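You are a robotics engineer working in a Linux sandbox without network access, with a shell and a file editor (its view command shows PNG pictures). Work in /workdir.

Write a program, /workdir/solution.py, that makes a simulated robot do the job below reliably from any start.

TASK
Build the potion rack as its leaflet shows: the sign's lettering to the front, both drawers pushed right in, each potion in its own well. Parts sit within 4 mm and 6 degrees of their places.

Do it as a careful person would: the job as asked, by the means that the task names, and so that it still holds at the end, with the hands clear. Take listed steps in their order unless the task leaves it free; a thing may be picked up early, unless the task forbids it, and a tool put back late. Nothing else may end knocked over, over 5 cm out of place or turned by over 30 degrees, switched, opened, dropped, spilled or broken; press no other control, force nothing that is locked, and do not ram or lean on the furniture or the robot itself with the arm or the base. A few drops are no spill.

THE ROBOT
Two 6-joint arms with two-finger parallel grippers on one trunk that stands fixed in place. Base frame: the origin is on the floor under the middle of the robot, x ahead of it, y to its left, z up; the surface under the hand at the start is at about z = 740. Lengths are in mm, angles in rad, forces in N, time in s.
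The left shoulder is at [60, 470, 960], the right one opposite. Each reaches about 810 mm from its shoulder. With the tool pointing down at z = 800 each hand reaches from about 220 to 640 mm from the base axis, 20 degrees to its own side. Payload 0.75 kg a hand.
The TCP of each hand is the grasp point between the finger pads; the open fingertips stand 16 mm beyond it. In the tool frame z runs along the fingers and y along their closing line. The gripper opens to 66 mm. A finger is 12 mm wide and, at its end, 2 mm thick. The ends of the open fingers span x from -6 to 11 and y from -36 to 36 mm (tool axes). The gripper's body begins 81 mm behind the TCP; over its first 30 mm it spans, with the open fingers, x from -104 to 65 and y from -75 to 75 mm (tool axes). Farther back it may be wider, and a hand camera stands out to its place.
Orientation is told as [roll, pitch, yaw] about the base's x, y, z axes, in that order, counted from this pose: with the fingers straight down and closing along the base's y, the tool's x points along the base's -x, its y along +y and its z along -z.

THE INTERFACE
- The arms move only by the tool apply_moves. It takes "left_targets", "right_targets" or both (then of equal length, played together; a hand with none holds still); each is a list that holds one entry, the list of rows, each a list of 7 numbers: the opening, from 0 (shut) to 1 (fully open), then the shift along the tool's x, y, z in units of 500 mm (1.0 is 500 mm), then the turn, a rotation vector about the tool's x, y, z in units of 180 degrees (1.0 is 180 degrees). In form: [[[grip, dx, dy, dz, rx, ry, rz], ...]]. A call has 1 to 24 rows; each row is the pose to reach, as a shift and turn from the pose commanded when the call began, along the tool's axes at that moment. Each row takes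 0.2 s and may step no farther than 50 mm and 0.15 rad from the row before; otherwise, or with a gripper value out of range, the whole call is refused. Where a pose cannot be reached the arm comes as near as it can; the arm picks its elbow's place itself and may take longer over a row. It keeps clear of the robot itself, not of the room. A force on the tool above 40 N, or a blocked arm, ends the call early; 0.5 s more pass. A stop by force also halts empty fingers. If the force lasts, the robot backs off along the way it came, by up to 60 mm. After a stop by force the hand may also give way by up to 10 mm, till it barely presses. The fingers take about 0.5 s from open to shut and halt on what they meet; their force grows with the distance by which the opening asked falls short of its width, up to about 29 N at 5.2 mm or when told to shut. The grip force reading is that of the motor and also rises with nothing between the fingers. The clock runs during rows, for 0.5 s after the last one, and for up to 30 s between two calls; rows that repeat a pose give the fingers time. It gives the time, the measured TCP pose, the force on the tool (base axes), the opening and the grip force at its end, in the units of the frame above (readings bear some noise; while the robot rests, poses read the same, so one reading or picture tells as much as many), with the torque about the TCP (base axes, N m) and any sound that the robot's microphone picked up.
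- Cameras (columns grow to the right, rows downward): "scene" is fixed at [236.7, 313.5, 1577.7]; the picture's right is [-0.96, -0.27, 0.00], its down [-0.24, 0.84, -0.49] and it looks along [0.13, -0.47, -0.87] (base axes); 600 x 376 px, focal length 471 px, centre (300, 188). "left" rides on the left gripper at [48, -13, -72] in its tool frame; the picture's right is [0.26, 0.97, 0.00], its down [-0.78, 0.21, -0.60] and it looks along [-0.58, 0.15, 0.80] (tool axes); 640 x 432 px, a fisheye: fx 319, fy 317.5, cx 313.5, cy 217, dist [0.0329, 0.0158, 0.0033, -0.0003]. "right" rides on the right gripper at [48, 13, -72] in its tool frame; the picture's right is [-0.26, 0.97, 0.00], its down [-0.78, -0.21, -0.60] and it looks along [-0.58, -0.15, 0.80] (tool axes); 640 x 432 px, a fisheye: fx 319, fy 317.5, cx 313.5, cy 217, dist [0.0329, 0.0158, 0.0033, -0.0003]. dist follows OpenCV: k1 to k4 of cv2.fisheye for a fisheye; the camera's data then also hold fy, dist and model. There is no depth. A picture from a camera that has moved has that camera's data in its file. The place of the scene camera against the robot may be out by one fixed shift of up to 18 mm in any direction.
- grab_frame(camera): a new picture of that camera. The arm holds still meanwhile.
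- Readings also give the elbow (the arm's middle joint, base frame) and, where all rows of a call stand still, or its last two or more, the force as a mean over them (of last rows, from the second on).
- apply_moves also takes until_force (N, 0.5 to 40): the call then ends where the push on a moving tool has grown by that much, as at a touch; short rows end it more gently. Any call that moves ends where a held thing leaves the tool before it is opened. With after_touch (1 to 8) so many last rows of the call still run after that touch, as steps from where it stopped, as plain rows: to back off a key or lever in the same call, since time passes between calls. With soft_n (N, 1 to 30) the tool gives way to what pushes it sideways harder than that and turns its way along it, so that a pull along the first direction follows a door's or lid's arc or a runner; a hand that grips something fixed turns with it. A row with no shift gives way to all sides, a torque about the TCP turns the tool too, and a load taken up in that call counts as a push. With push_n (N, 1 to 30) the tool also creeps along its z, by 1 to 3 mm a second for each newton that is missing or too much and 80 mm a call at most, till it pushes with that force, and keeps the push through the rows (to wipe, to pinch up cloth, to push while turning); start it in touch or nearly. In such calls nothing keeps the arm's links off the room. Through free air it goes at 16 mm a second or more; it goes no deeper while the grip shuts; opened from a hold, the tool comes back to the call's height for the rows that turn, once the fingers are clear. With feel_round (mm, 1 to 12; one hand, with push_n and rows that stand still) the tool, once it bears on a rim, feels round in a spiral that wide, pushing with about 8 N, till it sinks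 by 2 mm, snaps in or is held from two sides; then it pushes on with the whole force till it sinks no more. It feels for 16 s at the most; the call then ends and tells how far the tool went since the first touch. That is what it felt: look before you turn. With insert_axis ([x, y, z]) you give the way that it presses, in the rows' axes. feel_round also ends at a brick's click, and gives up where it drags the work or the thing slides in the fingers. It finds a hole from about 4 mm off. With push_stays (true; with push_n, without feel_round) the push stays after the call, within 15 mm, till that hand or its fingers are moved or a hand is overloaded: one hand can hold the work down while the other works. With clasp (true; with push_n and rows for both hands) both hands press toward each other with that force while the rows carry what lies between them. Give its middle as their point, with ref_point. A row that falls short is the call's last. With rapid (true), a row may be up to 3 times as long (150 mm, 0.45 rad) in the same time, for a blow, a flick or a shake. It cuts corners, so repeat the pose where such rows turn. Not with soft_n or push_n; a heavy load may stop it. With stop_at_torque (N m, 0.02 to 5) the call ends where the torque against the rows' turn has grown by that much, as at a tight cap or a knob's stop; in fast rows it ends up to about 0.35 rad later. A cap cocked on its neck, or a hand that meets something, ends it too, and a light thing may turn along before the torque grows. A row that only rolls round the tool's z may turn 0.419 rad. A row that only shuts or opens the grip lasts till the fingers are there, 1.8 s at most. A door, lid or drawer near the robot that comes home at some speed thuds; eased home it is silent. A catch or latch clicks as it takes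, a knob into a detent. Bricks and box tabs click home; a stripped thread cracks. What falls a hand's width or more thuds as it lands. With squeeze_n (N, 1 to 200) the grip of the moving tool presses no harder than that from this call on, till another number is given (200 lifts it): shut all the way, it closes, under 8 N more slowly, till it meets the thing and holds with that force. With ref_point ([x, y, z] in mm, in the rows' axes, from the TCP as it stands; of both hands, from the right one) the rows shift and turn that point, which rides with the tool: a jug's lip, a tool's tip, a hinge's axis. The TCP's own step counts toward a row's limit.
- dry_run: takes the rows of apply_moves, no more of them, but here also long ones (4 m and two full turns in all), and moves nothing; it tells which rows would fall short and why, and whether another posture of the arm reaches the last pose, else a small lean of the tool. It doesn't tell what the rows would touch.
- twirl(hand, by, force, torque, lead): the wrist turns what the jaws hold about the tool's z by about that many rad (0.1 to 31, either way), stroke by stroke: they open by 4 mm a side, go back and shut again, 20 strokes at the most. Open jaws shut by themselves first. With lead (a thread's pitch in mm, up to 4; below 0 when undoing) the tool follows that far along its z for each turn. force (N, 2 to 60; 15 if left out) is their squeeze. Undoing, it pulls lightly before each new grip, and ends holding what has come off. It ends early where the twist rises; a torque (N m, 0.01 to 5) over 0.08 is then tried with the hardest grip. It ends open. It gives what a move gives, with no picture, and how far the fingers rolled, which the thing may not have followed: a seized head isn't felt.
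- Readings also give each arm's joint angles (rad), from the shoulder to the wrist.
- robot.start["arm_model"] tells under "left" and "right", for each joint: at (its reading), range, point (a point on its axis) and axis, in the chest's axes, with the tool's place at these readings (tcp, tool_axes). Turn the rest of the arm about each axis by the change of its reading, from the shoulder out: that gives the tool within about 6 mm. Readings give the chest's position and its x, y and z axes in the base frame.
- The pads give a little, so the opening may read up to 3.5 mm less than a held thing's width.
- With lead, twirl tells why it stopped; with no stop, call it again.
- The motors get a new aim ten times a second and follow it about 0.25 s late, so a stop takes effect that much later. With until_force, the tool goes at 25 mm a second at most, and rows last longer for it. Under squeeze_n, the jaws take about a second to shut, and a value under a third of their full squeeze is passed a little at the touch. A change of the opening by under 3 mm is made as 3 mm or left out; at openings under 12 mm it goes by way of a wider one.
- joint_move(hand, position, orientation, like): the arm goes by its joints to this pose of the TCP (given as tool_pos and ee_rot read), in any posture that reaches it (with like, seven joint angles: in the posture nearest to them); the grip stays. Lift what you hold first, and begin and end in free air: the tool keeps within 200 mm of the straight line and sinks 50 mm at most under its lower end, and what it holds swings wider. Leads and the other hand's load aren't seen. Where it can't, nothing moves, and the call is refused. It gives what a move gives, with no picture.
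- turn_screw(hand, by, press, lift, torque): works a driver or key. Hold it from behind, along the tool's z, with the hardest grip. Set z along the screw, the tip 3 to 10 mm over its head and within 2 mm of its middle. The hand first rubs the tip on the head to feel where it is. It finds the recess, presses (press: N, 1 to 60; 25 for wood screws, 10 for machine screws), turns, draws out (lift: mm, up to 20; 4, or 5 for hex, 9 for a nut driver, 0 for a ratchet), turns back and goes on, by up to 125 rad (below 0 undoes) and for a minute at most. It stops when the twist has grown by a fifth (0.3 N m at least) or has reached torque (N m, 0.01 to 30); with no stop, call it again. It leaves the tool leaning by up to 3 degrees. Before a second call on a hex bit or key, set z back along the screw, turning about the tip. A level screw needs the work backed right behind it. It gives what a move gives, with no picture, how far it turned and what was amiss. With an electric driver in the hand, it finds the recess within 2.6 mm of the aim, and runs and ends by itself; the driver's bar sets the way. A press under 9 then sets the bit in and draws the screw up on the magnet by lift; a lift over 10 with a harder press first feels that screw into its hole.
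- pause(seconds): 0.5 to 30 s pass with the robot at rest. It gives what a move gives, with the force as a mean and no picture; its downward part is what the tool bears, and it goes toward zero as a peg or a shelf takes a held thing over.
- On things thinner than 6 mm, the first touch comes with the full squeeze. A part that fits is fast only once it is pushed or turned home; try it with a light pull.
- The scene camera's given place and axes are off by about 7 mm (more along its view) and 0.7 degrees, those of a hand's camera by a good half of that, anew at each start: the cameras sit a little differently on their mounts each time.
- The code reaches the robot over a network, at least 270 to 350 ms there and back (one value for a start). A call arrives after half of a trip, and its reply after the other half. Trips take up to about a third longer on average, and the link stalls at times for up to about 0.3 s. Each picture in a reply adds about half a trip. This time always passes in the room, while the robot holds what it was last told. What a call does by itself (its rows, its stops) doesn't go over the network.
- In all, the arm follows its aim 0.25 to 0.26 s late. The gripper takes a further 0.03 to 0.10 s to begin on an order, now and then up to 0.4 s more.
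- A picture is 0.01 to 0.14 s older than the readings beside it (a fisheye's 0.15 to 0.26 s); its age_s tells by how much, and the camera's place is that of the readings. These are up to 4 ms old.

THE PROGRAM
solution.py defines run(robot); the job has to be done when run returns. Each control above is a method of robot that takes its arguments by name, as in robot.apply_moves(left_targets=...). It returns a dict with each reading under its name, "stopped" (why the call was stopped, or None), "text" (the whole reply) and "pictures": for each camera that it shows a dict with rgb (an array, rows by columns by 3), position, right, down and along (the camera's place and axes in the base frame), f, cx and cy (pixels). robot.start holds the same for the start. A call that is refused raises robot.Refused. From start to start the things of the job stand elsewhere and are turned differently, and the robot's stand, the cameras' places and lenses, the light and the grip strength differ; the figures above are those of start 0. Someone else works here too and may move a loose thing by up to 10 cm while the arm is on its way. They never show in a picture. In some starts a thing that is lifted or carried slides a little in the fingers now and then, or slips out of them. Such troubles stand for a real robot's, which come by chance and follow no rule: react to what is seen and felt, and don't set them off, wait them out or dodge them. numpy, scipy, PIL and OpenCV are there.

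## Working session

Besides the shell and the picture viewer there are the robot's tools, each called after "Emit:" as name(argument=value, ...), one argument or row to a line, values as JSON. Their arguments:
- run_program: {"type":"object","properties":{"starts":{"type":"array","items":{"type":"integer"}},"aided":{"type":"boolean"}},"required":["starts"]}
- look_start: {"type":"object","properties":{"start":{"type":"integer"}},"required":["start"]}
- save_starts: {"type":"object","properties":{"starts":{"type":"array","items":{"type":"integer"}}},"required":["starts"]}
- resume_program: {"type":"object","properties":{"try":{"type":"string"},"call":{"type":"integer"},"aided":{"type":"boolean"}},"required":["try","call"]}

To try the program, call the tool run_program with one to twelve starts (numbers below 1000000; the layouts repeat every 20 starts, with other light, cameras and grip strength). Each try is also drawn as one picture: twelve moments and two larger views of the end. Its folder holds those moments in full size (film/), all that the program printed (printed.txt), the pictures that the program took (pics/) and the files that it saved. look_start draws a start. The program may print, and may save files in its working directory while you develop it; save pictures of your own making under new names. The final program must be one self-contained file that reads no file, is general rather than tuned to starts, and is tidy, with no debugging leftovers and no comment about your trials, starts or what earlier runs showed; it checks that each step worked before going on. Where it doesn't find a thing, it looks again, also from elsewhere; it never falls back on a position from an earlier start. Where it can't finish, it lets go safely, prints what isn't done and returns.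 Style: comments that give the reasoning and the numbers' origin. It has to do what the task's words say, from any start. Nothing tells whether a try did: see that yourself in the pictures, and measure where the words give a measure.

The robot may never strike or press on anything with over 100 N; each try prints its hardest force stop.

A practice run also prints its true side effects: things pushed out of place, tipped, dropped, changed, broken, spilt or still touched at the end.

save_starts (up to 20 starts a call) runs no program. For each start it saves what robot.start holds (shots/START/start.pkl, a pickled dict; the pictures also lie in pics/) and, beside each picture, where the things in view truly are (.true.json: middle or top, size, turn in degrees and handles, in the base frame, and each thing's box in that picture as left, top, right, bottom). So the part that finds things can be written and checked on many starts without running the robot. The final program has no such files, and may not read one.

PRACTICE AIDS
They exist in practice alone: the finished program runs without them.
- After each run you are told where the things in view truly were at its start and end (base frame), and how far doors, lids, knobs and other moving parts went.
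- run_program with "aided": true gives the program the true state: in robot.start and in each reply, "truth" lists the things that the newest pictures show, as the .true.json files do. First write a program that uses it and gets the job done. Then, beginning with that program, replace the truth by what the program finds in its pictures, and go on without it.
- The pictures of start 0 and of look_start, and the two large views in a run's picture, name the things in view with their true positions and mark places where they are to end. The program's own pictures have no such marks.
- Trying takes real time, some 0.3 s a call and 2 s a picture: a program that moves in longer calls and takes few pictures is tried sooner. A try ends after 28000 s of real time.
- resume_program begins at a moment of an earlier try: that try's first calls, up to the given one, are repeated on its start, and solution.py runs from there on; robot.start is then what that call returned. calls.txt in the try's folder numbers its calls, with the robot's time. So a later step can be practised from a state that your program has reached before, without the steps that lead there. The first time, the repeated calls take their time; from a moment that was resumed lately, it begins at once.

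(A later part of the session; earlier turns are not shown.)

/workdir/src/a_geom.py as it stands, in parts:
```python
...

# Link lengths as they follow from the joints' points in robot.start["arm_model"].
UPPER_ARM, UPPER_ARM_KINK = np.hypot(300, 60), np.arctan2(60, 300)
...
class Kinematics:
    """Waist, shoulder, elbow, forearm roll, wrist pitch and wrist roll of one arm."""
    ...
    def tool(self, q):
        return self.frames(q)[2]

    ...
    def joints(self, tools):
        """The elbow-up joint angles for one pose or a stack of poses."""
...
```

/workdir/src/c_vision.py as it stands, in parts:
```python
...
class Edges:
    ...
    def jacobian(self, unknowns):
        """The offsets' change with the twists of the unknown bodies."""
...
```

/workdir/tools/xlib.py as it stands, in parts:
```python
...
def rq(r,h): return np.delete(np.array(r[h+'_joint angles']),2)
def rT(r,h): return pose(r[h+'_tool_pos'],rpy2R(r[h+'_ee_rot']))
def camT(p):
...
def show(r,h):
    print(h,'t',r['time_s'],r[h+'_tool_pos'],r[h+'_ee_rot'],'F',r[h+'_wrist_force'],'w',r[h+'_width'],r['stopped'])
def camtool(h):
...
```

```bash
cd /workdir; cat > tmp/t.py <<'E'
from dv import *
import xlib
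np.set_printoptions(precision=1,linewidth=250)
d=pickle.load(open(f'shots/11/start.pkl','rb'));h='right';K=Kinematics(d['arm_model'][h],d['chest position'])
L=pickle.load(open('runs/006_start11/data.pkl','rb'))['log']
ix=[i for i,e in enumerate(L) if isinstance(e,tuple)]+[len(L)]
for a,b in zip(ix,ix[1:]):
    Q=np.array([xlib.rq(e['r'],h) for e in L[a+1:b]]);Q2=np.array([K.joints(xlib.rT(e['r'],h)) for e in L[a+1:b]]);C=np.array([K.joints(e['cmd']) for e in L[a+1:b]])
    for j in L[a]:
        print(j,'e0',(C-Q)[0,j]*1e3);print(' q ',' '.join('%.0f'%v for v in (Q[:,j]-Q[0,j])*1e3));print(' qT',' '.join('%.1f'%v for v in (Q2[:,j]-Q[0,j])*1e3))
print([e['r'][h+'_tool_pos'] for e in L[-6:]],[e['r'][h+'_wrist_force'] for e in L[-6:]])
L2=pickle.load(open('runs/004_start11/data.pkl','rb'))['log'];i=L2.index('fric')
for LL in (L2[i+1:],[e for e in L if isinstance(e,dict) and e['h']==h]):
  E=[];U=[]
  for e in LL:
    q=xlib.rq(e['r'],h);T=K.tool(q);w=np.r_[T[:3,:3].T@e['r'][h+'_wrist_force'],T[:3,:3].T@e['r'][h+'_moment']*1000]
    U.append(K.jacobian(q).T@w/1000);E.append(K.joints(e['cmd'])-q)
  E=np.array(E);U=np.array(U)
  for j in range(6):
    p=np.polyfit(E[:,j],U[:,j],1);print(j,'kp %.1f centre %.1f res %.3f range %.1f %.1f'%(p[0],-p[1]/p[0]*1e3,(np.polyval(p,E[:,j])-U[:,j]).std(),E[:,j].min()*1e3,E[:,j].max()*1e3))
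E
./py tmp/t.py
```

```text
0 e0 -2.144178280848452
 q  0 0 0 0 0 0 2 2 2 2 3 3 5 7 10 12 12 12 14 16 16 16 17 17 17 17 16 16 12 12 12 10 10 10 10 7 7 3 3 2 2 0 0 -2
 qT -0.7 -0.3 -0.2 -1.1 -1.0 -0.8 0.8 1.4 1.7 3.0 3.3 4.0 5.3 6.7 10.9 11.8 11.8 12.9 13.7 15.0 16.7 16.3 16.2 16.3 16.7 17.1 16.2 16.3 13.3 12.6 12.2 10.9 10.2 9.6 9.6 6.7 6.6 3.4 2.6 0.5 0.6 0.4 0.6 -0.7
2 e0 -2.2079067969513755
 q  0 2 5 5 7 7 7 7 9 9 9 16 17 21 21 19 19 21 28 28 28 30 30 31 30 24 24 24 24 23 21 19 16 16 9 5 4 5 5 4 4 2 2 0
 qT 3.6 6.5 9.9 10.0 11.6 13.7 11.3 10.8 13.5 12.8 13.2 19.3 23.4 24.3 25.7 25.7 25.7 26.4 30.4 32.4 34.2 34.1 34.8 34.5 33.0 27.9 29.3 28.8 27.4 28.3 25.1 23.0 19.8 18.5 11.8 9.1 7.8 10.4 8.4 7.7 6.8 5.1 6.8 4.3
3 e0 1.3829606607700384
 q  0 5 5 5 9 9 12 14 14 17 17 21 23 23 26 26 30 33 35 35 40 40 40 40 40 38 38 38 28 28 28 28 26 24 16 16 14 14 14 14 14 5 5 3
 qT -0.7 3.4 3.4 3.4 7.7 7.7 10.8 13.6 13.6 17.7 17.7 20.1 22.3 22.3 23.8 23.8 28.5 33.1 33.1 33.1 39.1 40.2 40.2 40.2 38.4 36.6 37.6 37.6 25.9 26.9 26.9 26.0 24.0 24.0 14.9 15.6 13.3 13.3 13.3 14.0 12.2 3.9 3.1 3.1
4 e0 -3.2777772859324816
 q  0 2 2 2 4 2 2 13 14 16 16 16 30 30 30 30 28 37 37 37 44 44 44 46 44 44 44 42 41 27 27 27 27 27 21 13 13 13 13 11 13 -3 -3 -1
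 qT -0.3 1.8 2.2 2.7 1.0 0.7 1.7 10.0 11.1 14.2 15.6 16.3 25.9 27.4 27.1 26.8 27.2 33.0 33.3 33.3 44.2 41.9 42.3 43.1 42.4 41.0 38.9 39.1 38.6 24.7 23.5 22.2 23.6 24.1 20.4 13.3 11.3 11.8 11.7 9.5 8.9 -3.0 -4.9 -4.6
5 e0 4.258047120934361
 q  0 2 2 4 7 7 11 14 14 18 18 21 25 25 28 30 35 41 41 41 44 44 44 44 44 39 35 35 35 30 30 28 21 21 20 20 14 13 13 6 6 7 4 2
 qT 3.2 4.7 4.5 6.5 8.1 10.0 14.2 14.9 16.8 19.8 19.6 23.1 25.5 25.5 31.6 31.6 36.8 42.0 42.3 42.3 44.8 44.2 44.2 44.1 44.9 41.0 36.3 36.1 36.8 30.8 30.8 30.4 24.0 24.0 21.1 20.6 14.9 14.8 14.7 6.9 6.1 9.3 4.7 2.7
1 e0 -22.916282816954126
 q  0 0 0 3 5 9 10 16 17 26 30 30 38 40 40 54 54 54 66 66 66 75 78 78 78 78 78 78 78 78 77 77 72 66 65 65 61 56 51 42 42 33 33 28
 qT -3.9 -3.5 -4.0 -0.5 1.6 8.0 8.1 12.6 15.1 21.9 26.0 26.4 34.6 35.8 37.2 50.3 51.5 51.4 63.2 64.2 63.6 72.6 75.6 76.6 76.2 76.0 76.5 75.6 76.9 76.6 74.0 74.2 67.2 65.0 61.5 60.7 57.7 52.9 47.4 39.4 39.0 29.9 29.3 24.7
0 e0 0.8552731004980441
 q  0 0 0 0 0 0
 qT 1.2 1.3 1.2 1.6 1.4 1.6
1 e0 -52.91754978542607
 q  0 0 0 -2 -2 -3
 qT -2.7 -2.9 -3.7 -4.3 -3.8 -3.9
2 e0 4.796304078177327
 q  0 0 0 0 0 0
 qT 5.8 4.8 5.1 4.9 3.3 2.4
[[379.4, -35.4, 832.5], [379.4, -35.3, 832.9], [379.4, -35.2, 833.2], [379.4, -35.1, 833.6], [379.6, -35.0, 833.8], [379.6, -34.9, 834.1]] [[3.1, 4.1, -0.6], [3.4, 3.7, -1.8], [2.7, 3.5, -2.1], [2.0, 2.8, -1.1], [1.9, 3.1, -1.1], [1.6, 2.5, -0.8]]
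0 kp -28.0 centre 0.0 res 0.235 range -5.6 6.1
1 kp 9.7 centre -33.0 res 0.470 range -49.3 -3.3
2 kp -118.9 centre -0.7 res 0.462 range -19.3 13.0
3 kp 5.7 centre 2.0 res 0.106 range -5.6 8.0
4 kp 97.4 centre -3.0 res 0.487 range -11.3 9.6
5 kp -1.5 centre 0.5 res 0.021 range -6.9 10.1
0 kp -23.4 centre -0.1 res 0.258 range -4.1 5.9
1 kp -9.4 centre -20.5 res 0.478 range -59.9 -6.9
2 kp -37.3 centre 6.2 res 0.802 range -4.2 10.7
3 kp -5.8 centre -1.4 res 0.099 range -8.6 5.4
4 kp -28.9 centre -2.0 res 0.536 range -16.3 6.7
5 kp -2.9 centre 0.8 res 0.023 range -4.7 7.3
```

```bash
cd /workdir && ls -la . src tools runs && cat src/a_geom.py
```

```text
.:
total 52
drwxr-xr-x  9 agent agent 4096 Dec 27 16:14 .
drwxr-xr-x 22 root  root  4096 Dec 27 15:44 ..
drwxr-xr-x  2 agent agent 4096 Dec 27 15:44 pics
-rwxr-xr-x  1 agent agent  118 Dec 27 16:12 py
drwxr-xr-x  8 agent agent 4096 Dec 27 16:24 runs
drwxr-xr-x 22 agent agent 4096 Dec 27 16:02 shots
-rw-r--r--  1 agent agent 4364 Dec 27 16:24 solution.py
drwxr-xr-x  2 agent agent 4096 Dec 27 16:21 src
drwxr-xr-x  3 agent agent 4096 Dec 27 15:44 start0
drwxr-xr-x  2 agent agent 4096 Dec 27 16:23 tmp
drwxr-xr-x  2 agent agent 4096 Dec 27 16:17 tools

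runs:
total 32
drwxr-xr-x 8 agent agent 4096 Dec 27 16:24 .
drwxr-xr-x 9 agent agent 4096 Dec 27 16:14 ..
drwxr-xr-x 3 agent agent 4096 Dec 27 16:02 002_start1
drwxr-xr-x 4 agent agent 4096 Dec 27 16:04 003_start11
drwxr-xr-x 4 agent agent 4096 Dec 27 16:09 004_start11
drwxr-xr-x 4 agent agent 4096 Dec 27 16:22 005_start11
drwxr-xr-x 4 agent agent 4096 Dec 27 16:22 005_start5
drwxr-xr-x 4 agent agent 4096 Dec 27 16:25 006_start11

src:
total 48
drwxr-xr-x 2 agent agent  4096 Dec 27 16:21 .
drwxr-xr-x 9 agent agent  4096 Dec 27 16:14 ..
-rw-r--r-- 1 agent agent  4766 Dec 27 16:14 a_geom.py
-rw-r--r-- 1 agent agent 11419 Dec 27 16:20 b_shapes.py
-rw-r--r-- 1 agent agent 17764 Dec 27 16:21 c_vision.py

tools:
total 36
drwxr-xr-x 2 agent agent 4096 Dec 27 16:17 .
drwxr-xr-x 9 agent agent 4096 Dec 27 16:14 ..
-rw-r--r-- 1 agent agent 4165 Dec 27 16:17 ba.py
-rw-r--r-- 1 agent agent 1683 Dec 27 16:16 dv.py
-rw-r--r-- 1 agent agent  713 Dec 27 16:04 mont.py
-rw-r--r-- 1 agent agent  404 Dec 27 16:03 truth.py
-rw-r--r-- 1 agent agent  887 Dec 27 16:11 vx.py
-rw-r--r-- 1 agent agent 3779 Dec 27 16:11 xlib.py
import itertools

import cv2
import numpy as np
from scipy.spatial.transform import Rotation

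# ----------------------------------------------------------------------------
# Poses (4 x 4 matrices, mm) and the arms' kinematics
# ----------------------------------------------------------------------------

DEG = np.pi / 180
EX, EY, EZ = np.eye(3)
FINGERS_DOWN = np.diag([-1.0, 1.0, -1.0])  # the tool's axes at roll = pitch = yaw = 0


def rot(vector):
    return cv2.Rodrigues(np.asarray(vector, float))[0]


def rotvec(matrix):
    return Rotation.from_matrix(matrix).as_rotvec()


def pose(at=(0, 0, 0), axes=None):
    result = np.eye(4)
    result[:3, 3] = at
    if axes is not None:
        result[:3, :3] = axes
    return result


def shift(x=0.0, y=0.0, z=0.0):
    return pose((x, y, z))


def turn(axis, degrees):
    return pose(axes=rot(np.asarray(axis) * degrees * DEG))


def inv(a):
    return pose(-a[:3, :3].T @ a[:3, 3], a[:3, :3].T)


def apply(a, points):
    return np.asarray(points) @ a[:3, :3].T + a[:3, 3]


def from_twist(twist):
    """The pose of a shift (mm) and a rotation vector (rad)."""
    return pose(twist[:3], rot(twist[3:]))


def to_twist(a):
    return np.concatenate([a[:3, 3], rotvec(a[:3, :3])])


def apart(a, b):
    """Distance (mm) and angle (degrees) between two poses."""
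    twist = to_twist(inv(a) @ b)
    return np.linalg.norm(twist[:3]), np.linalg.norm(twist[3:]) / DEG


def between(a, b, share):
    """The pose that share of the way along the straight line from a to b."""
    return a @ from_twist(to_twist(inv(a) @ b) * share)


def unit(vectors):
    return vectors / (np.linalg.norm(vectors, axis=-1, keepdims=True) + 1e-12)


def squared_up(axes):
    """The rotation nearest to a matrix of rounded axes."""
    left, _, right = np.linalg.svd(axes)
    return left @ right


# Link lengths as they follow from the joints' points in robot.start["arm_model"].
UPPER_ARM, UPPER_ARM_KINK = np.hypot(300, 60), np.arctan2(60, 300)
FOREARM, HAND = 300.0, 199.8


class Kinematics:
    """Waist, shoulder, elbow, forearm roll, wrist pitch and wrist roll of one arm."""

    def __init__(self, model, chest):
        self.shoulder = np.asarray(chest, float) + model["point"][1]
        self.hand_sign = np.sign(model["axis"][0][2])  # the left arm is the right one's mirror image
        self.limits = np.delete(np.array(model["range"]), 2, axis=0)  # the third joint is a dummy

    def frames(self, q):
        """The joints' points and axes (6 x 3 each) and the tool's pose."""
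        sign = self.hand_sign
        waist = rot(EZ * sign * q[0])
        elbow = self.shoulder + waist @ rot(EY * (q[1] + UPPER_ARM_KINK)) @ EZ * UPPER_ARM
        forearm = waist @ rot(EY * (q[1] + q[2]))
        wrist = elbow + forearm[:, 2] * FOREARM
        rolled = forearm @ rot(EZ * sign * q[3])
        tool = rolled @ rot(EY * q[4]) @ rot(EZ * sign * q[5])
        points = np.array([self.shoulder, self.shoulder, elbow, wrist, wrist, wrist])
        axes = np.array([EZ * sign, waist[:, 1], waist[:, 1], forearm[:, 2] * sign, rolled[:, 1], tool[:, 2] * sign])
        return points, axes, pose(wrist + tool[:, 2] * HAND, tool)

    def tool(self, q):
        return self.frames(q)[2]

    def jacobian(self, q):
        """The tool's twist, in its own axes, for each joint's turn."""
        points, axes, tool = self.frames(q)
        return np.hstack([np.cross(axes, tool[:3, 3] - points) @ tool[:3, :3], axes @ tool[:3, :3]]).T

    def stretch(self, tools):
        """How far the wrist is from the shoulder; the straight arm gives 606 mm."""
        return np.linalg.norm(tools[..., :3, 3] - HAND * tools[..., :3, 2] - self.shoulder, axis=-1)

    def joints(self, tools):
        """The elbow-up joint angles for one pose or a stack of poses."""
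        wrist = tools[..., :3, 3] - HAND * tools[..., :3, 2] - self.shoulder
        heading = np.arctan2(wrist[..., 1], wrist[..., 0])
        cosine = ((wrist ** 2).sum(-1) - UPPER_ARM ** 2 - FOREARM ** 2) / (2 * UPPER_ARM * FOREARM)
        bend = np.arccos(np.clip(cosine, -1, 1))
        lean = (np.arctan2(np.hypot(wrist[..., 0], wrist[..., 1]), wrist[..., 2])
                - np.arctan2(FOREARM * np.sin(bend), UPPER_ARM + FOREARM * np.cos(bend)))
        forearm = Rotation.from_euler("ZY", np.stack([heading, lean + bend], -1)).as_matrix()
        hand = np.swapaxes(forearm, -1, -2) @ tools[..., :3, :3]
        sign = self.hand_sign
        return np.stack([sign * heading, lean - UPPER_ARM_KINK, bend + UPPER_ARM_KINK,
                         sign * np.arctan2(hand[..., 1, 2], hand[..., 0, 2]),
                         np.arccos(np.clip(hand[..., 2, 2], -1, 1)),
                         sign * np.arctan2(hand[..., 2, 1], -hand[..., 2, 0])], -1)
```

```bash
cd /workdir && cat src/b_shapes.py && cat src/c_vision.py
```

```text
from a_geom import *

# ----------------------------------------------------------------------------
# Shapes of the kit and of the gripper, built from convex solids
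# ----------------------------------------------------------------------------

# Colours of faces that look up and of upright ones, as the hand cameras show them in neutral
# light. Slots and wells are drawn as flat patches of their own, darker colour.
COLOURS = {
    "board": ((200, 155, 95), (110, 75, 38)),
    "plinth": ((205, 140, 100), (100, 48, 24)),
    "slot": ((62, 32, 20), (62, 32, 20)),
    "green": ((75, 125, 90), (40, 72, 45)),
    "wood": ((230, 195, 135), (145, 105, 60)),
    "hole": ((75, 50, 25), (75, 50, 25)),
    "well": ((135, 103, 62), (135, 103, 62)),
    "purple": ((125, 80, 175), (66, 36, 88)),
    "sign": ((80, 70, 72), (50, 36, 30)),
    "label": ((200, 165, 95), (165, 125, 65)),
    "cork": ((205, 155, 105), (130, 88, 50)),
    "red potion": ((200, 45, 35), (140, 25, 15)),
    "yellow potion": ((225, 180, 25), (160, 118, 10)),
    "green potion": ((55, 150, 55), (35, 95, 25)),
    "blue potion": ((60, 100, 200), (38, 58, 120)),
    "black": ((45, 42, 40), (35, 32, 30)),
}
MATERIAL = {name: index for index, name in enumerate(COLOURS)}
PATCH = 0.02  # thickness of a flat patch: it only has to win against the face under it


def box(x, y, z, material):
    """A solid is two rings of corners, joined point by point, and a material."""
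    ring = [(x[0], y[0]), (x[1], y[0]), (x[1], y[1]), (x[0], y[1])]
    return [(*p, z[0]) for p in ring], [(*p, z[1]) for p in ring], material


def about(middle, width):
    return middle - width / 2, middle + width / 2


def cone(radii, z, material, at=(0, 0), corners=20, phase=0.0):
    angles = (np.arange(corners) + phase) * 2 * np.pi / corners
    ring = np.stack([np.cos(angles), np.sin(angles), 0 * angles], 1)
    return ring * radii[0] + (*at, z[0]), ring * radii[1] + (*at, z[1]), material


def moved(where, solid):
    return apply(where, solid[0]), apply(where, solid[1]), solid[2]


class Shape:
    """A rigid thing: its faces' planes, for rays and clearances, and sample points along its edges.

    Rough solids hide what lies behind them and are kept clear of, but their edges are not measured.
    """

    def __init__(self, solids, rough=(), spacing=3.0):
        planes, first, materials, corners, edges = [], [], [], [], []
        for index, (lower, upper, material) in enumerate([*solids, *rough]):
            count, start = len(lower), len(corners)
            points = np.vstack([lower, upper]).astype(float)
            faces = [list(range(count)), list(range(count, 2 * count))]
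            faces += [[k, (k + 1) % count, count + (k + 1) % count, count + k] for k in range(count)]
            first.append(len(planes))
            materials.append(MATERIAL[material])
            corners.extend(points)
            bordering = {}
            for face in faces:
                middle = points[face].mean(0)
                normal = unit(np.cross(points[face] - middle, np.roll(points[face], -1, 0) - middle).sum(0))
                normal *= np.sign(normal @ (middle - points.mean(0)))
                planes.append([*normal, -normal @ middle])
                for pair in zip(face, face[1:] + face[:1]):
                    bordering.setdefault(tuple(sorted(pair)), []).append(normal)
            for (a, b), normals in bordering.items() if index < len(solids) else ():
                length = np.linalg.norm(points[a] - points[b])
                samples = int(min(length / spacing, 10 + length / (3 * spacing)) + 0.5)
                edges += [(start + a, start + b, (k + 0.5) / samples, index, *normals[0], *normals[1])
                          for k in range(samples)]
        self.planes, self.first = np.array(planes), np.array(first)
        self.materials, self.corners = np.array(materials), np.array(corners)
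        self.is_rough = np.arange(len(first)) >= len(solids)
        self.low, self.high = self.corners.min(0), self.corners.max(0)
        self.middle, self.radius = (self.low + self.high) / 2, np.linalg.norm(self.high - self.low) / 2
        edges = np.array(edges).reshape(-1, 10)
        self._set_edges(edges)
        self._set_edges(edges[self._showing(edges[:, 3].astype(int))])

    def _set_edges(self, edges):
        self.edges = edges
        a, b = self.corners[edges[:, 0].astype(int)], self.corners[edges[:, 1].astype(int)]
        self.points, self.tangents = a + (b - a) * edges[:, 2:3], unit(b - a)
        self.normals = edges[:, 4:7], edges[:, 7:10]

    def _showing(self, owners):
        """Drops the seams where two solids of one material merge into a flat face."""
        first, second = self.normals
        filled = np.ones(len(owners), int)
        for a, b in (1, 1), (1, -1), (-1, 1):
            inside = self.gaps(self.points + 0.004 * (a * first + b * second)) < 0
            filled += (inside & (self.materials == self.materials[owners, None])).any(1)
        return filled % 2 == 1

    def gaps(self, points):
        """Each point's distance from each solid (never overrated); below 0 inside it."""
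        return np.maximum.reduceat(points @ self.planes[:, :3].T + self.planes[:, 3], self.first, axis=1)

    def cast(self, origin, rays):
        """The depth at which each ray enters the shape, the solid and the face's normal there."""
        slope = rays.astype(np.float32) @ self.planes[:, :3].T.astype(np.float32)
        slope[slope == 0] = 1e-9
        depth = -(self.planes[:, :3] @ origin + self.planes[:, 3]).astype(np.float32) / slope
        entries = np.where(slope < 0, depth, -np.inf)
        enter = np.maximum.reduceat(entries, self.first, axis=1)
        leave = np.minimum.reduceat(np.where(slope > 0, depth, np.inf), self.first, axis=1)
        enter[(enter > leave) | (enter < 0)] = np.inf
        solid = enter.argmin(1)
        nearest = enter[np.arange(len(rays)), solid]
        return nearest, solid, self.planes[(entries == nearest[:, None]).argmax(1), :3]


# All of the kit's measures were taken from close hand-camera pictures. Every part is described
# as it stands in the finished rack: x to the back, y to the left, z up from its lowest face.

PLAY = 0.8  # by so much slots, holes and wells are wider than what goes into them
PLATE = 8.0  # thickness of the sides and the divider
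PLINTH_TOP = 20.0
SIDE_Y, WELL_Y = 66.0, 28.0


def plinth_solids(top=PLINTH_TOP, side_y=SIDE_Y, width=PLATE + PLAY, slot0=-30.4, slot1=40.4, mid0=-35.4, mid1=9.4,
                  rib0=23.0, rib1=28.0, rib_y=58.0):
    patch = top, top + PATCH
    return [box((-80, 80), (-95, 95), (0, top), "plinth"),
            box((rib0, rib1), (-rib_y, rib_y), (top, 30), "plinth"),
            box((mid0, mid1), about(0, width), patch, "slot"),
            *(box((slot0, slot1), about(y, width), patch, "slot") for y in (-side_y, side_y))]


def side_solids(tab0=-36.0, tab1=34.0, foot=14.0, low=50.0, high=92.0, step=-12.0, post=32.0, peg0=-35.0, peg1=9.0,
                peg=14.0, peg_h=12.0, fork=44.0, fork_w=6.8, fork_z=152.0, plate=PLATE):
    y = about(0, plate)
    return [box((tab0, tab1), y, (0, foot), "green"),
            box((-56, step), y, (foot, low), "green"),
            box((step, post), y, (foot, high), "green"),
            box((post, 56), y, (foot, fork_z), "green"),
            box(about(peg0, peg), y, (low, low + peg_h), "green"),
            box(about(peg1, peg), y, (high, high + peg_h), "green"),
            box((post, fork - fork_w / 2), y, (fork_z, 164), "green"),
            box((fork + fork_w / 2, 56), y, (fork_z, 164), "green")]


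def divider_solids(tab0=-22.0, tab1=22.0, foot=14.0, top=49.0, plate=PLATE):
    y = about(0, plate)
    return [box((tab0, tab1), y, (0, foot), "green"), box((-35, 35), y, (foot, top), "green")]


def tread_solids(hole_y=SIDE_Y, hole_l=14.8, hole_w=8.8, well_y=WELL_Y, well_r=11.8):
    patch = 14, 14 + PATCH
    return [box((-21, 21), (-83, 83), (0, 14), "wood"),
            *(box(about(0, hole_l), about(y, hole_w), patch, "hole") for y in (-hole_y, hole_y)),
            *(cone((well_r, well_r), patch, "well", (0, y), 12) for y in (-well_y, well_y))]


def sign_solids(end=27.0, z1=32.5, z2=37.2, z3=39.2, label_y=55.0, label0=6.0, label1=32.0):
    arch = [(88, 0), (88, end), (78, z1), (52, z2), (26, z3), (0, 40)]
    outline = arch + [(-y, z) for y, z in arch[-2::-1]]
    return [([(-3, y, z) for y, z in outline], [(3, y, z) for y, z in outline], "sign"),
            box((-3 - PATCH, -3), (-label_y, label_y), (label0, label1), "label")]


def drawer_solids(back=42.0, half=28.2, wall=3.0, rim=31.0, front0=-30.0, front1=-25.0, front_y=28.2, front_z=34.0,
                  knob=-43.0, neck=-36.0, knob_r=6.0, neck_r=3.3, knob_z=18.0, floor=3.0):
    forward = shift(z=knob_z) @ turn(EY, 90)
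    return [box((front1, back), (-half, wall - half), (0, rim), "wood"),
            box((front1, back), (half - wall, half), (0, rim), "wood"),
            box((back - wall, back), (wall - half, half - wall), (0, rim), "wood"),
            box((front0, front1), (-front_y, front_y), (0, front_z), "purple"),
            moved(forward, cone((knob_r, knob_r), (knob, neck), "wood", corners=14)),
            moved(forward, cone((neck_r, neck_r), (neck, front0), "wood", corners=12)),
            box((front1, back - wall), (wall - half, half - wall), (0, floor), "well")]


def potion_solids(name, body=11.0, belly=28.0, r1=9.3, z1=33.0, neck=4.8, z2=37.5, z3=44.0, cork=4.6):
    return [cone((body, body), (0, belly), name), cone((body, r1), (belly, z1), name),
            cone((r1, neck), (z1, z2), name), cone((neck, neck), (z2, z3), name, corners=10),
            cone((cork, cork), (z3, 50), "cork", corners=10)]


def board_solids(thick=8.0, x0=-175.0, x1=125.0, y0=-330.0, y1=330.0):
    """The board, with the rails that hold the upright parts and the stops at the plinth's corners."""
    rails = [box(about(x + gap, 5), about(y, length), (0, height), "wood")
             for x, y, length, height, half in ((30, 244, 80, 12, 7), (90, 256, 80, 12, 7), (93, -222, 180, 12, 6))
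             for gap in (-half, half)]
    rails += [box(about(60, 52), about(148 + gap, 5), (0, 12), "wood") for gap in (-7, 7)]
    stops = [box(about(x * 73, 28), about(y * 88, 28), (0, 8), "wood") for x in (-1, 1) for y in (-1, 1)]
    return [box((x0, x1), (y0, y1), (-thick, 0), "board")], rails + stops


def finger_solids(a0=-0.6, a1=9.3, tip=16.0, i0=-0.3, o0=1.3, b0=-13.2, b1=16.8, i1=3.1, o1=15.9, side=1):
    """One finger in the tool's frame with the gripper shut: the measured wedge and the rough rest."""
    def ring(x, y, z):
        return [(a, side * b, c) for a, b, c in box(x, y, (z, z), "black")[0]]

    end, middle = ring((a0, a1), (i0, o0), tip), ring((b0, b1), (i1, o1), -20)
    knuckle = ring((-27, 27), (5, 27), -50)
    return [(end, middle, "black")], [(middle, knuckle, "black"),
                                      (ring((-31, 33), (5, 29), -50), ring((-31, 33), (5, 29), -81), "black")]


def palm_solids(hand_sign):
    """Crossbar, wrist, the large camera block and the small camera, in the tool's frame."""
    return [box((-36, 26), (-75, 75), (-112, -81), "black"),
            box((-36, 32), (-30, 30), (-225, -112), "black"),
            box((-106, -36), (-34, 34), (-138, -86), "black"),
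            box((26, 66), about(13 * hand_sign, 26), (-98, -70), "black")]
from b_shapes import *

# ----------------------------------------------------------------------------
# Fitting the shapes to pictures
# ----------------------------------------------------------------------------


def spread(mm, degrees):
    """The covariance of a twist from its standard deviations."""
    return np.diag(np.concatenate([np.ones(3) * mm, np.ones(3) * degrees * DEG]) ** 2)


class Body:
    """A frame that rides on its parent (or stands in the base frame), perhaps with a shape.

    doubt is the covariance of its pose, as a twist in its own axes; None holds it fixed.
    """

    def __init__(self, name, local, shape=None, parent=None, doubt=None):
        self.name, self.local, self.shape, self.parent, self.doubt = name, local, shape, parent, doubt

    @property
    def pose(self):
        return self.local if self.parent is None else self.parent.pose @ self.local

    def put(self, where, parent, doubt):
        self.local = where if parent is None else inv(parent.pose) @ where
        self.parent, self.doubt = parent, doubt

    def chain(self):
        return [self] + ([] if self.parent is None else self.parent.chain())


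def tones(rgb):
    """Log brightness and two log colour ratios: light and colour cast only shift them."""
    red, green, blue = np.moveaxis(np.log(np.asarray(rgb, np.float32) + 10), -1, 0)
    return np.stack([(red + green + blue) / 3, red - green, green - blue], -1)


GAMMA = 1.5  # with this exponent, tabs and their slots measure the same from both sides
TONES = tones(list(COLOURS.values()))  # material, (facing up, upright), tone
TONE_SPREAD = np.array([[0.22, 0.07, 0.10], [0.38, 0.13, 0.20]])  # upright faces take on the colours round them
TONE_SLACK = np.array([2.2 if "potion" in name else 1.5 if name in ("slot", "hole", "well", "purple") else 1.0
                       for name in COLOURS])


def expected_tones(materials, upward):
    share = np.clip(upward, 0, 1)[:, None]
    mean = TONES[materials, 0] * share + TONES[materials, 1] * (1 - share)
    return mean, (TONE_SPREAD[0] * share + TONE_SPREAD[1] * (1 - share)) * TONE_SLACK[materials, None]


def likeness(tone, mean, deviation):
    """1 for the expected colour, falling off slowly enough to forgive shadows and gloss."""
    return 1 / (1 + (((tone - mean) / deviation) ** 2).sum(-1) / 9) ** 2


class View:
    """One picture with its lens and the body of its camera (x right, y down, z along)."""

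    def __init__(self, picture, camera, cast=(0, 0, 0)):
        self.camera, self.cast = camera, np.array(cast, float)
        # The lens blurs light, not grey values: edges are only unbiased with the gamma undone.
        self.light = cv2.GaussianBlur(np.asarray(picture["rgb"], np.float32) ** GAMMA, (0, 0), 0.6)
        self.rgb = self.light ** (1 / GAMMA)
        self.focal = np.array([picture["f"], picture.get("fy", picture["f"])])
        self.centre = np.array([picture["cx"], picture["cy"]])
        self.bend = np.array([1, *picture["dist"]]) if picture.get("model") == "fisheye" else None
        self.size = np.array(self.rgb.shape[1::-1])

    def _radius(self, angle):
        if self.bend is None:
            return np.tan(np.minimum(angle, 1.5))
        return angle * np.polyval(self.bend[::-1], angle ** 2)

    def project(self, points):
        """Pixels of points that are given in the camera's frame."""
        off_axis = np.hypot(points[..., 0], points[..., 1]) + 1e-9
        scale = self._radius(np.arctan2(off_axis, points[..., 2])) / off_axis
        return points[..., :2] * scale[..., None] * self.focal + self.centre

    def pixels(self, points):
        return self.project(apply(inv(self.camera.pose), points))

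    def rays(self, pixels):
        """Unit rays through pixels, in the base frame."""
        flat = (pixels - self.centre) / self.focal
        radius = np.linalg.norm(flat, axis=-1, keepdims=True) + 1e-9
        angles = np.linspace(0, 1.45, 600)
        angle = np.interp(radius, self._radius(angles), angles)
        return np.concatenate([flat / radius * np.sin(angle), np.cos(angle)], -1) @ self.camera.pose[:3, :3].T

    def shows(self, pixels, border=4):
        """The fisheye's corners are black beyond 1.13 focal lengths from the centre."""
        inside = ((pixels > border) & (pixels < self.size - 1 - border)).all(-1)
        return inside & (np.linalg.norm((pixels - self.centre) / self.focal, axis=-1) < 1.11)

    def sample(self, pixels):
        grid = np.asarray(pixels, np.float32).reshape(-1, pixels.shape[-2], 2)
        colours = cv2.remap(self.light, grid, None, cv2.INTER_LINEAR, borderMode=cv2.BORDER_REPLICATE)
        return colours.reshape(*pixels.shape[:-1], 3)

    def render(self, bodies, pixels):
        """What the model shows at pixels: depth, body, material, upward part of the normal, roughness."""
        rays, eye = self.rays(pixels), self.camera.pose[:3, 3]
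        depth, upward = np.full(len(rays), np.inf), np.zeros(len(rays))
        owner, material, rough = np.full(len(rays), -1), np.full(len(rays), -1), np.zeros(len(rays), bool)
        for index, body in enumerate(bodies):
            where, shape = body.pose, body.shape
            to_middle = apply(where, shape.middle) - eye
            slack = to_middle @ to_middle - shape.radius ** 2
            near = np.flatnonzero(rays @ to_middle > (np.sqrt(slack) if slack > 0 else -np.inf))
            if len(near):
                reach, solid, normal = shape.cast(apply(inv(where), eye), rays[near] @ where[:3, :3])
                nearer = reach < depth[near]
                near, solid = near[nearer], solid[nearer]
                depth[near], owner[near], upward[near] = reach[nearer], index, normal[nearer] @ where[2, :3]
                material[near], rough[near] = shape.materials[solid], shape.is_rough[solid]
        return depth, owner, material, upward, rough


class Edges:
    """The model's edge points that a view should show, and the colours expected on their two sides."""

    BESIDE = 2.0  # px: far enough from an edge to be clear of its blur

    def __init__(self, view, bodies, measured):
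        self.view, self.bodies = view, bodies
        eye = view.camera.pose[:3, 3]
        found = []
        for index, body in enumerate(bodies):
            if body in measured:
                shape, where = body.shape, body.pose
                to_eye = apply(inv(where), eye) - shape.points
                first, second = ((normal * to_eye).sum(1) > 0 for normal in shape.normals)
                crease = (shape.normals[0] * shape.normals[1]).sum(1) < 0.6
                keep = np.flatnonzero((first != second) | (first & crease))
                found.append(np.column_stack([np.full(len(keep), index), keep, apply(where, shape.points[keep]),
                                              shape.tangents[keep] @ where[:3, :3].T]))
        found = np.vstack(found)
        pixels = view.pixels(found[:, 2:5])
        along = view.pixels(found[:, 2:5] + 0.1 * found[:, 5:]) - pixels
        # Points closer together than a pixel, or off the picture, tell nothing.
        keep = view.shows(pixels) & (np.linalg.norm(along, axis=1) > 0.03)
        found, pixels, along = found[keep], pixels[keep], unit(along[keep])
        across = along[:, ::-1] * (1, -1)

        offsets = np.array([-self.BESIDE - 0.6, -0.25, 0.25, self.BESIDE + 0.6])
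        beside = pixels + offsets[:, None, None] * across
        depth, _, material, upward, rough = (a.reshape(4, -1) for a in view.render(bodies, beside.reshape(-1, 2)))
        mean, deviation = (a.reshape(4, -1, 3) for a in expected_tones(material.ravel(), upward.ravel()))
        known = material >= 0
        mean[~known] = 0
        # An edge counts where it is in plain sight, has some contrast, and no second edge runs close by.
        step = np.linalg.norm((mean[2] - mean[1]) / TONE_SPREAD[0], axis=1)
        other = np.linalg.norm((mean[[0, 3]] - mean[[1, 2]]) / TONE_SPREAD[0], axis=2).max(0)
        distance = np.linalg.norm(found[:, 2:5] - eye, axis=1)
        keep = (depth[1:3].max(0) > distance - 1.5) & ~rough.any(0) & (step > 1) & (other < 0.5 * step)
        keep &= np.abs(depth[1:3] - distance).min(0) < 6
        self.owner, self.index = found[keep, 0].astype(int), found[keep, 1].astype(int)
        self.pixels, self.along, self.across = pixels[keep], along[keep], across[keep]
        self.mean, self.deviation, self.known = mean[::3, keep], deviation[::3, keep], known[::3, keep]
        self.material, self.upward = material[::3, keep], upward[::3, keep]

    def points(self):
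        points = np.zeros((len(self.owner), 3))
        for index in np.unique(self.owner):
            body, mine = self.bodies[index], self.owner == index
            points[mine] = apply(body.pose, body.shape.points[self.index[mine]])
        return points

    def offsets(self):
        """How far across the edge each point has moved since it was first projected, in px."""
        return ((self.view.pixels(self.points()) - self.pixels) * self.across).sum(1)

    def jacobian(self, unknowns):
        """The offsets' change with the twists of the unknown bodies."""
        points, view = self.points(), self.view
        gradient = ((view.pixels(points + 0.01 * np.eye(3)[:, None]) - view.pixels(points)) * self.across).sum(2).T * 100
        result = np.zeros((len(points), 6 * len(unknowns)))
        for column, unknown in enumerate(unknowns):
            carries = np.array([unknown in body.chain() for body in self.bodies])[self.owner]
            sign = carries[:, None] - float(unknown in view.camera.chain())
            where = unknown.pose
            twist = np.hstack([gradient @ where[:3, :3], np.cross(points - where[:3, 3], gradient) @ where[:3, :3]])
            result[:, 6 * column:6 * column + 6] = sign * twist
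        return result

    def search(self, reach):
        """Scores every half pixel within reach of each point as the place of its edge."""
        pad = int(2 * self.BESIDE)
        steps = np.arange(-2 * reach - pad, 2 * reach + pad + 1) / 2
        line = self.pixels[:, None] + steps[:, None] * self.across[:, None]
        colours = sum(self.view.sample(line + k * self.along[:, None]) for k in (-1.2, 0, 1.2)) / 3
        tone = tones(colours ** (1 / GAMMA)) - self.view.cast
        sides = tone[:, :-2 * pad], tone[:, 2 * pad:]
        score = 1.0
        for own, other in (0, 1), (1, 0):
            # Against an unknown background, any colour will do but the thing's own.
            fits = likeness(sides[own], self.mean[own][:, None], self.deviation[own][:, None])
            differs = 1 - 0.8 * likeness(sides[own], sides[other], 2 * TONE_SPREAD[0])
            score = score * np.where(self.known[own][:, None], fits, differs)
        seen, wanted = (sides[1] - sides[0]) / TONE_SPREAD[0], (self.mean[1] - self.mean[0]) / TONE_SPREAD[0]
        agree = np.clip((unit(seen) * unit(wanted)[:, None]).sum(2), 0, 1)
        strength = (seen ** 2).sum(2)
        score = np.sqrt(score) * np.where(self.known.all(0)[:, None], agree, 1) * strength / (strength + 0.5)

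        # The edge itself is where the colour changes fastest.
        change = colours[:, pad + 2:2 - pad] - colours[:, pad - 2:-pad - 2]
        slope = np.linalg.norm(change, axis=2)
        before, here, after = slope[:, :-2], slope[:, 1:-1], slope[:, 2:]
        peak = (here > before) & (here >= after) & self.view.shows(line[:, pad + 1:-pad - 1])
        self.places = steps[pad + 1:-pad - 1] + 0.25 * (after - before) / np.maximum(2 * here - before - after, 1e-6)
        self.scores = np.where(peak, score[:, 1:-1], 0)
        self.sides = [side[:, 1:-1] for side in sides]

    def match(self, offsets, blur):
        """The best candidate near each offset: its place, its weight and its index."""
        weight = self.scores * np.exp(-0.5 * np.minimum(((self.places - offsets[:, None]) / blur) ** 2, 50))
        best = weight.argmax(1)
        rows = np.arange(len(best))
        return self.places[rows, best], weight[rows, best] / (weight[rows, best] + 0.15), best

    def worth(self, blur):
        """A table of what it is worth to move each point by each half-pixel step."""
        kernel = np.exp(-0.5 * (np.arange(-int(6 * blur), int(6 * blur) + 1) / (2 * blur)) ** 2)
        return np.log1p(np.minimum(cv2.filter2D(self.scores, -1, kernel[None], borderType=cv2.BORDER_CONSTANT), 1) / 0.3)

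    def balance(self):
        """Learns the picture's brightness and colour cast from the faces beside well-matched edges."""
        _, weight, best = self.match(self.offsets(), 1.0)
        seen = np.stack([side[np.arange(len(best)), best] for side in self.sides])
        use = self.known & (self.upward > 0.7) & (weight > 0.4) & (TONE_SLACK[self.material] == 1)
        use &= self.material != MATERIAL["black"]
        if use.sum() > 30:
            self.view.cast += np.median((seen - self.mean)[use], axis=0)


class Fit:
    """Moves the doubtful bodies until the model's edges lie on those of the pictures."""

    NOISE = 1.0  # px; neighbouring points err alike, so this is several times one point's scatter

    def __init__(self, views, bodies, measured):
        self.views, self.bodies, self.measured = views, bodies, measured
        chains = [link for body in [*measured, *(view.camera for view in views)] for link in body.chain()]
        self.unknowns = [body for body in dict.fromkeys(chains) if body.doubt is not None]
        self.priors = [body.local.copy() for body in self.unknowns]
        size = 6 * len(self.unknowns)
        self.prior_doubt = np.zeros((size, size))
        for k, body in enumerate(self.unknowns):
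            self.prior_doubt[6 * k:6 * k + 6, 6 * k:6 * k + 6] = body.doubt + spread(1e-3, 1e-3)
        self.prior_weight = np.linalg.inv(self.prior_doubt)
        self.doubt = self.prior_doubt
        self.random = np.random.default_rng(0)

    def run(self):
        reach = self._look(self.prior_doubt)
        if reach > 5:
            self._explore(self.prior_doubt, reach)
            self._look(reach=max(6, reach // 3))
            self._explore(self.prior_doubt / 9, max(6, reach // 3))
        self._settle(3.0, 2.0, 1.5, 1.0)
        for edges in self.edges:
            edges.balance()
        self._look(reach=5)
        self._settle(1.5, 1.0, 0.8, 0.7)
        return self

    def undo(self):
        for body, prior in zip(self.unknowns, self.priors):
            body.local = prior.copy()

    def _departure(self):
        return np.concatenate([to_twist(inv(prior) @ body.local) for body, prior in zip(self.unknowns, self.priors)])

    def _move(self, step):
        for k, body in enumerate(self.unknowns):
            body.local = body.local @ from_twist(step[6 * k:6 * k + 6])

    def _look(self, doubt=None, reach=None):
        self.edges = [Edges(view, self.bodies, self.measured) for view in self.views]
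        self.edges = [edges for edges in self.edges if len(edges.owner)]
        if reach is None:
            jacobians = [edges.jacobian(self.unknowns) for edges in self.edges]
            wander = np.concatenate([np.sqrt(((j @ doubt) * j).sum(1)) for j in jacobians] + [[1.0]])
            reach = int(np.clip(3 * np.percentile(wander, 90), 5, 60))
        for edges in self.edges:
            edges.search(reach)
        return reach

    def _explore(self, doubt, reach):
        """Cross-entropy search, which does not get caught on the nearest edge as the fine fit would."""
        if not self.edges:
            return
        jacobian = np.vstack([edges.jacobian(self.unknowns) for edges in self.edges])
        rows = np.unique(np.linspace(0, len(jacobian) - 1, 500).astype(int))
        jacobian, departure = jacobian[rows], self._departure()
        mean = np.zeros(len(doubt))
        for blur in np.geomspace(max(reach / 8, 1.5), 1.2, 4):
            table = np.vstack([edges.worth(blur) for edges in self.edges])[rows]
            table[:, [0, -1]] = 0
            for _ in range(3):
                steps = mean + self.random.standard_normal((700, len(mean))) @ np.linalg.cholesky(doubt).T
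                columns = np.clip(2 * steps @ jacobian.T + table.shape[1] / 2, 0, table.shape[1] - 1).astype(int)
                total = departure + steps
                value = table[np.arange(len(rows)), columns].sum(1) - ((total @ self.prior_weight) * total).sum(1)
                best = steps[np.argsort(-value)[:50]]
                doubt = 0.75 * (best - mean).T @ (best - mean) / len(best) + 0.2 * doubt
                mean = best.mean(0)
        self._move(mean)

    def _settle(self, *blurs):
        for blur in blurs:
            normal, pull = self.prior_weight.copy(), -self.prior_weight @ self._departure()
            for edges in self.edges:
                offsets, jacobian = edges.offsets(), edges.jacobian(self.unknowns)
                places, weight, _ = edges.match(offsets, blur)
                weighted = jacobian.T * weight / self.NOISE ** 2
                normal += weighted @ jacobian
                pull += weighted @ (places - offsets)
            self.doubt = np.linalg.inv(normal)
            self._move(self.doubt @ pull)

    def support(self, *bodies):
        """How many of these bodies' edge points should show, and the share that was found in place."""
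        found = [np.zeros(0, bool)]
        for edges in self.edges:
            mine = np.isin(edges.owner, [self.bodies.index(body) for body in bodies if body in self.bodies])
            found.append(edges.match(edges.offsets(), 0.8)[1][mine] > 0.45)
        found = np.concatenate(found)
        return len(found), found.sum() / max(len(found), 1)

    def doubt_of(self, body):
        k = 6 * self.unknowns.index(body)
        return self.doubt[k:k + 6, k:k + 6]
```

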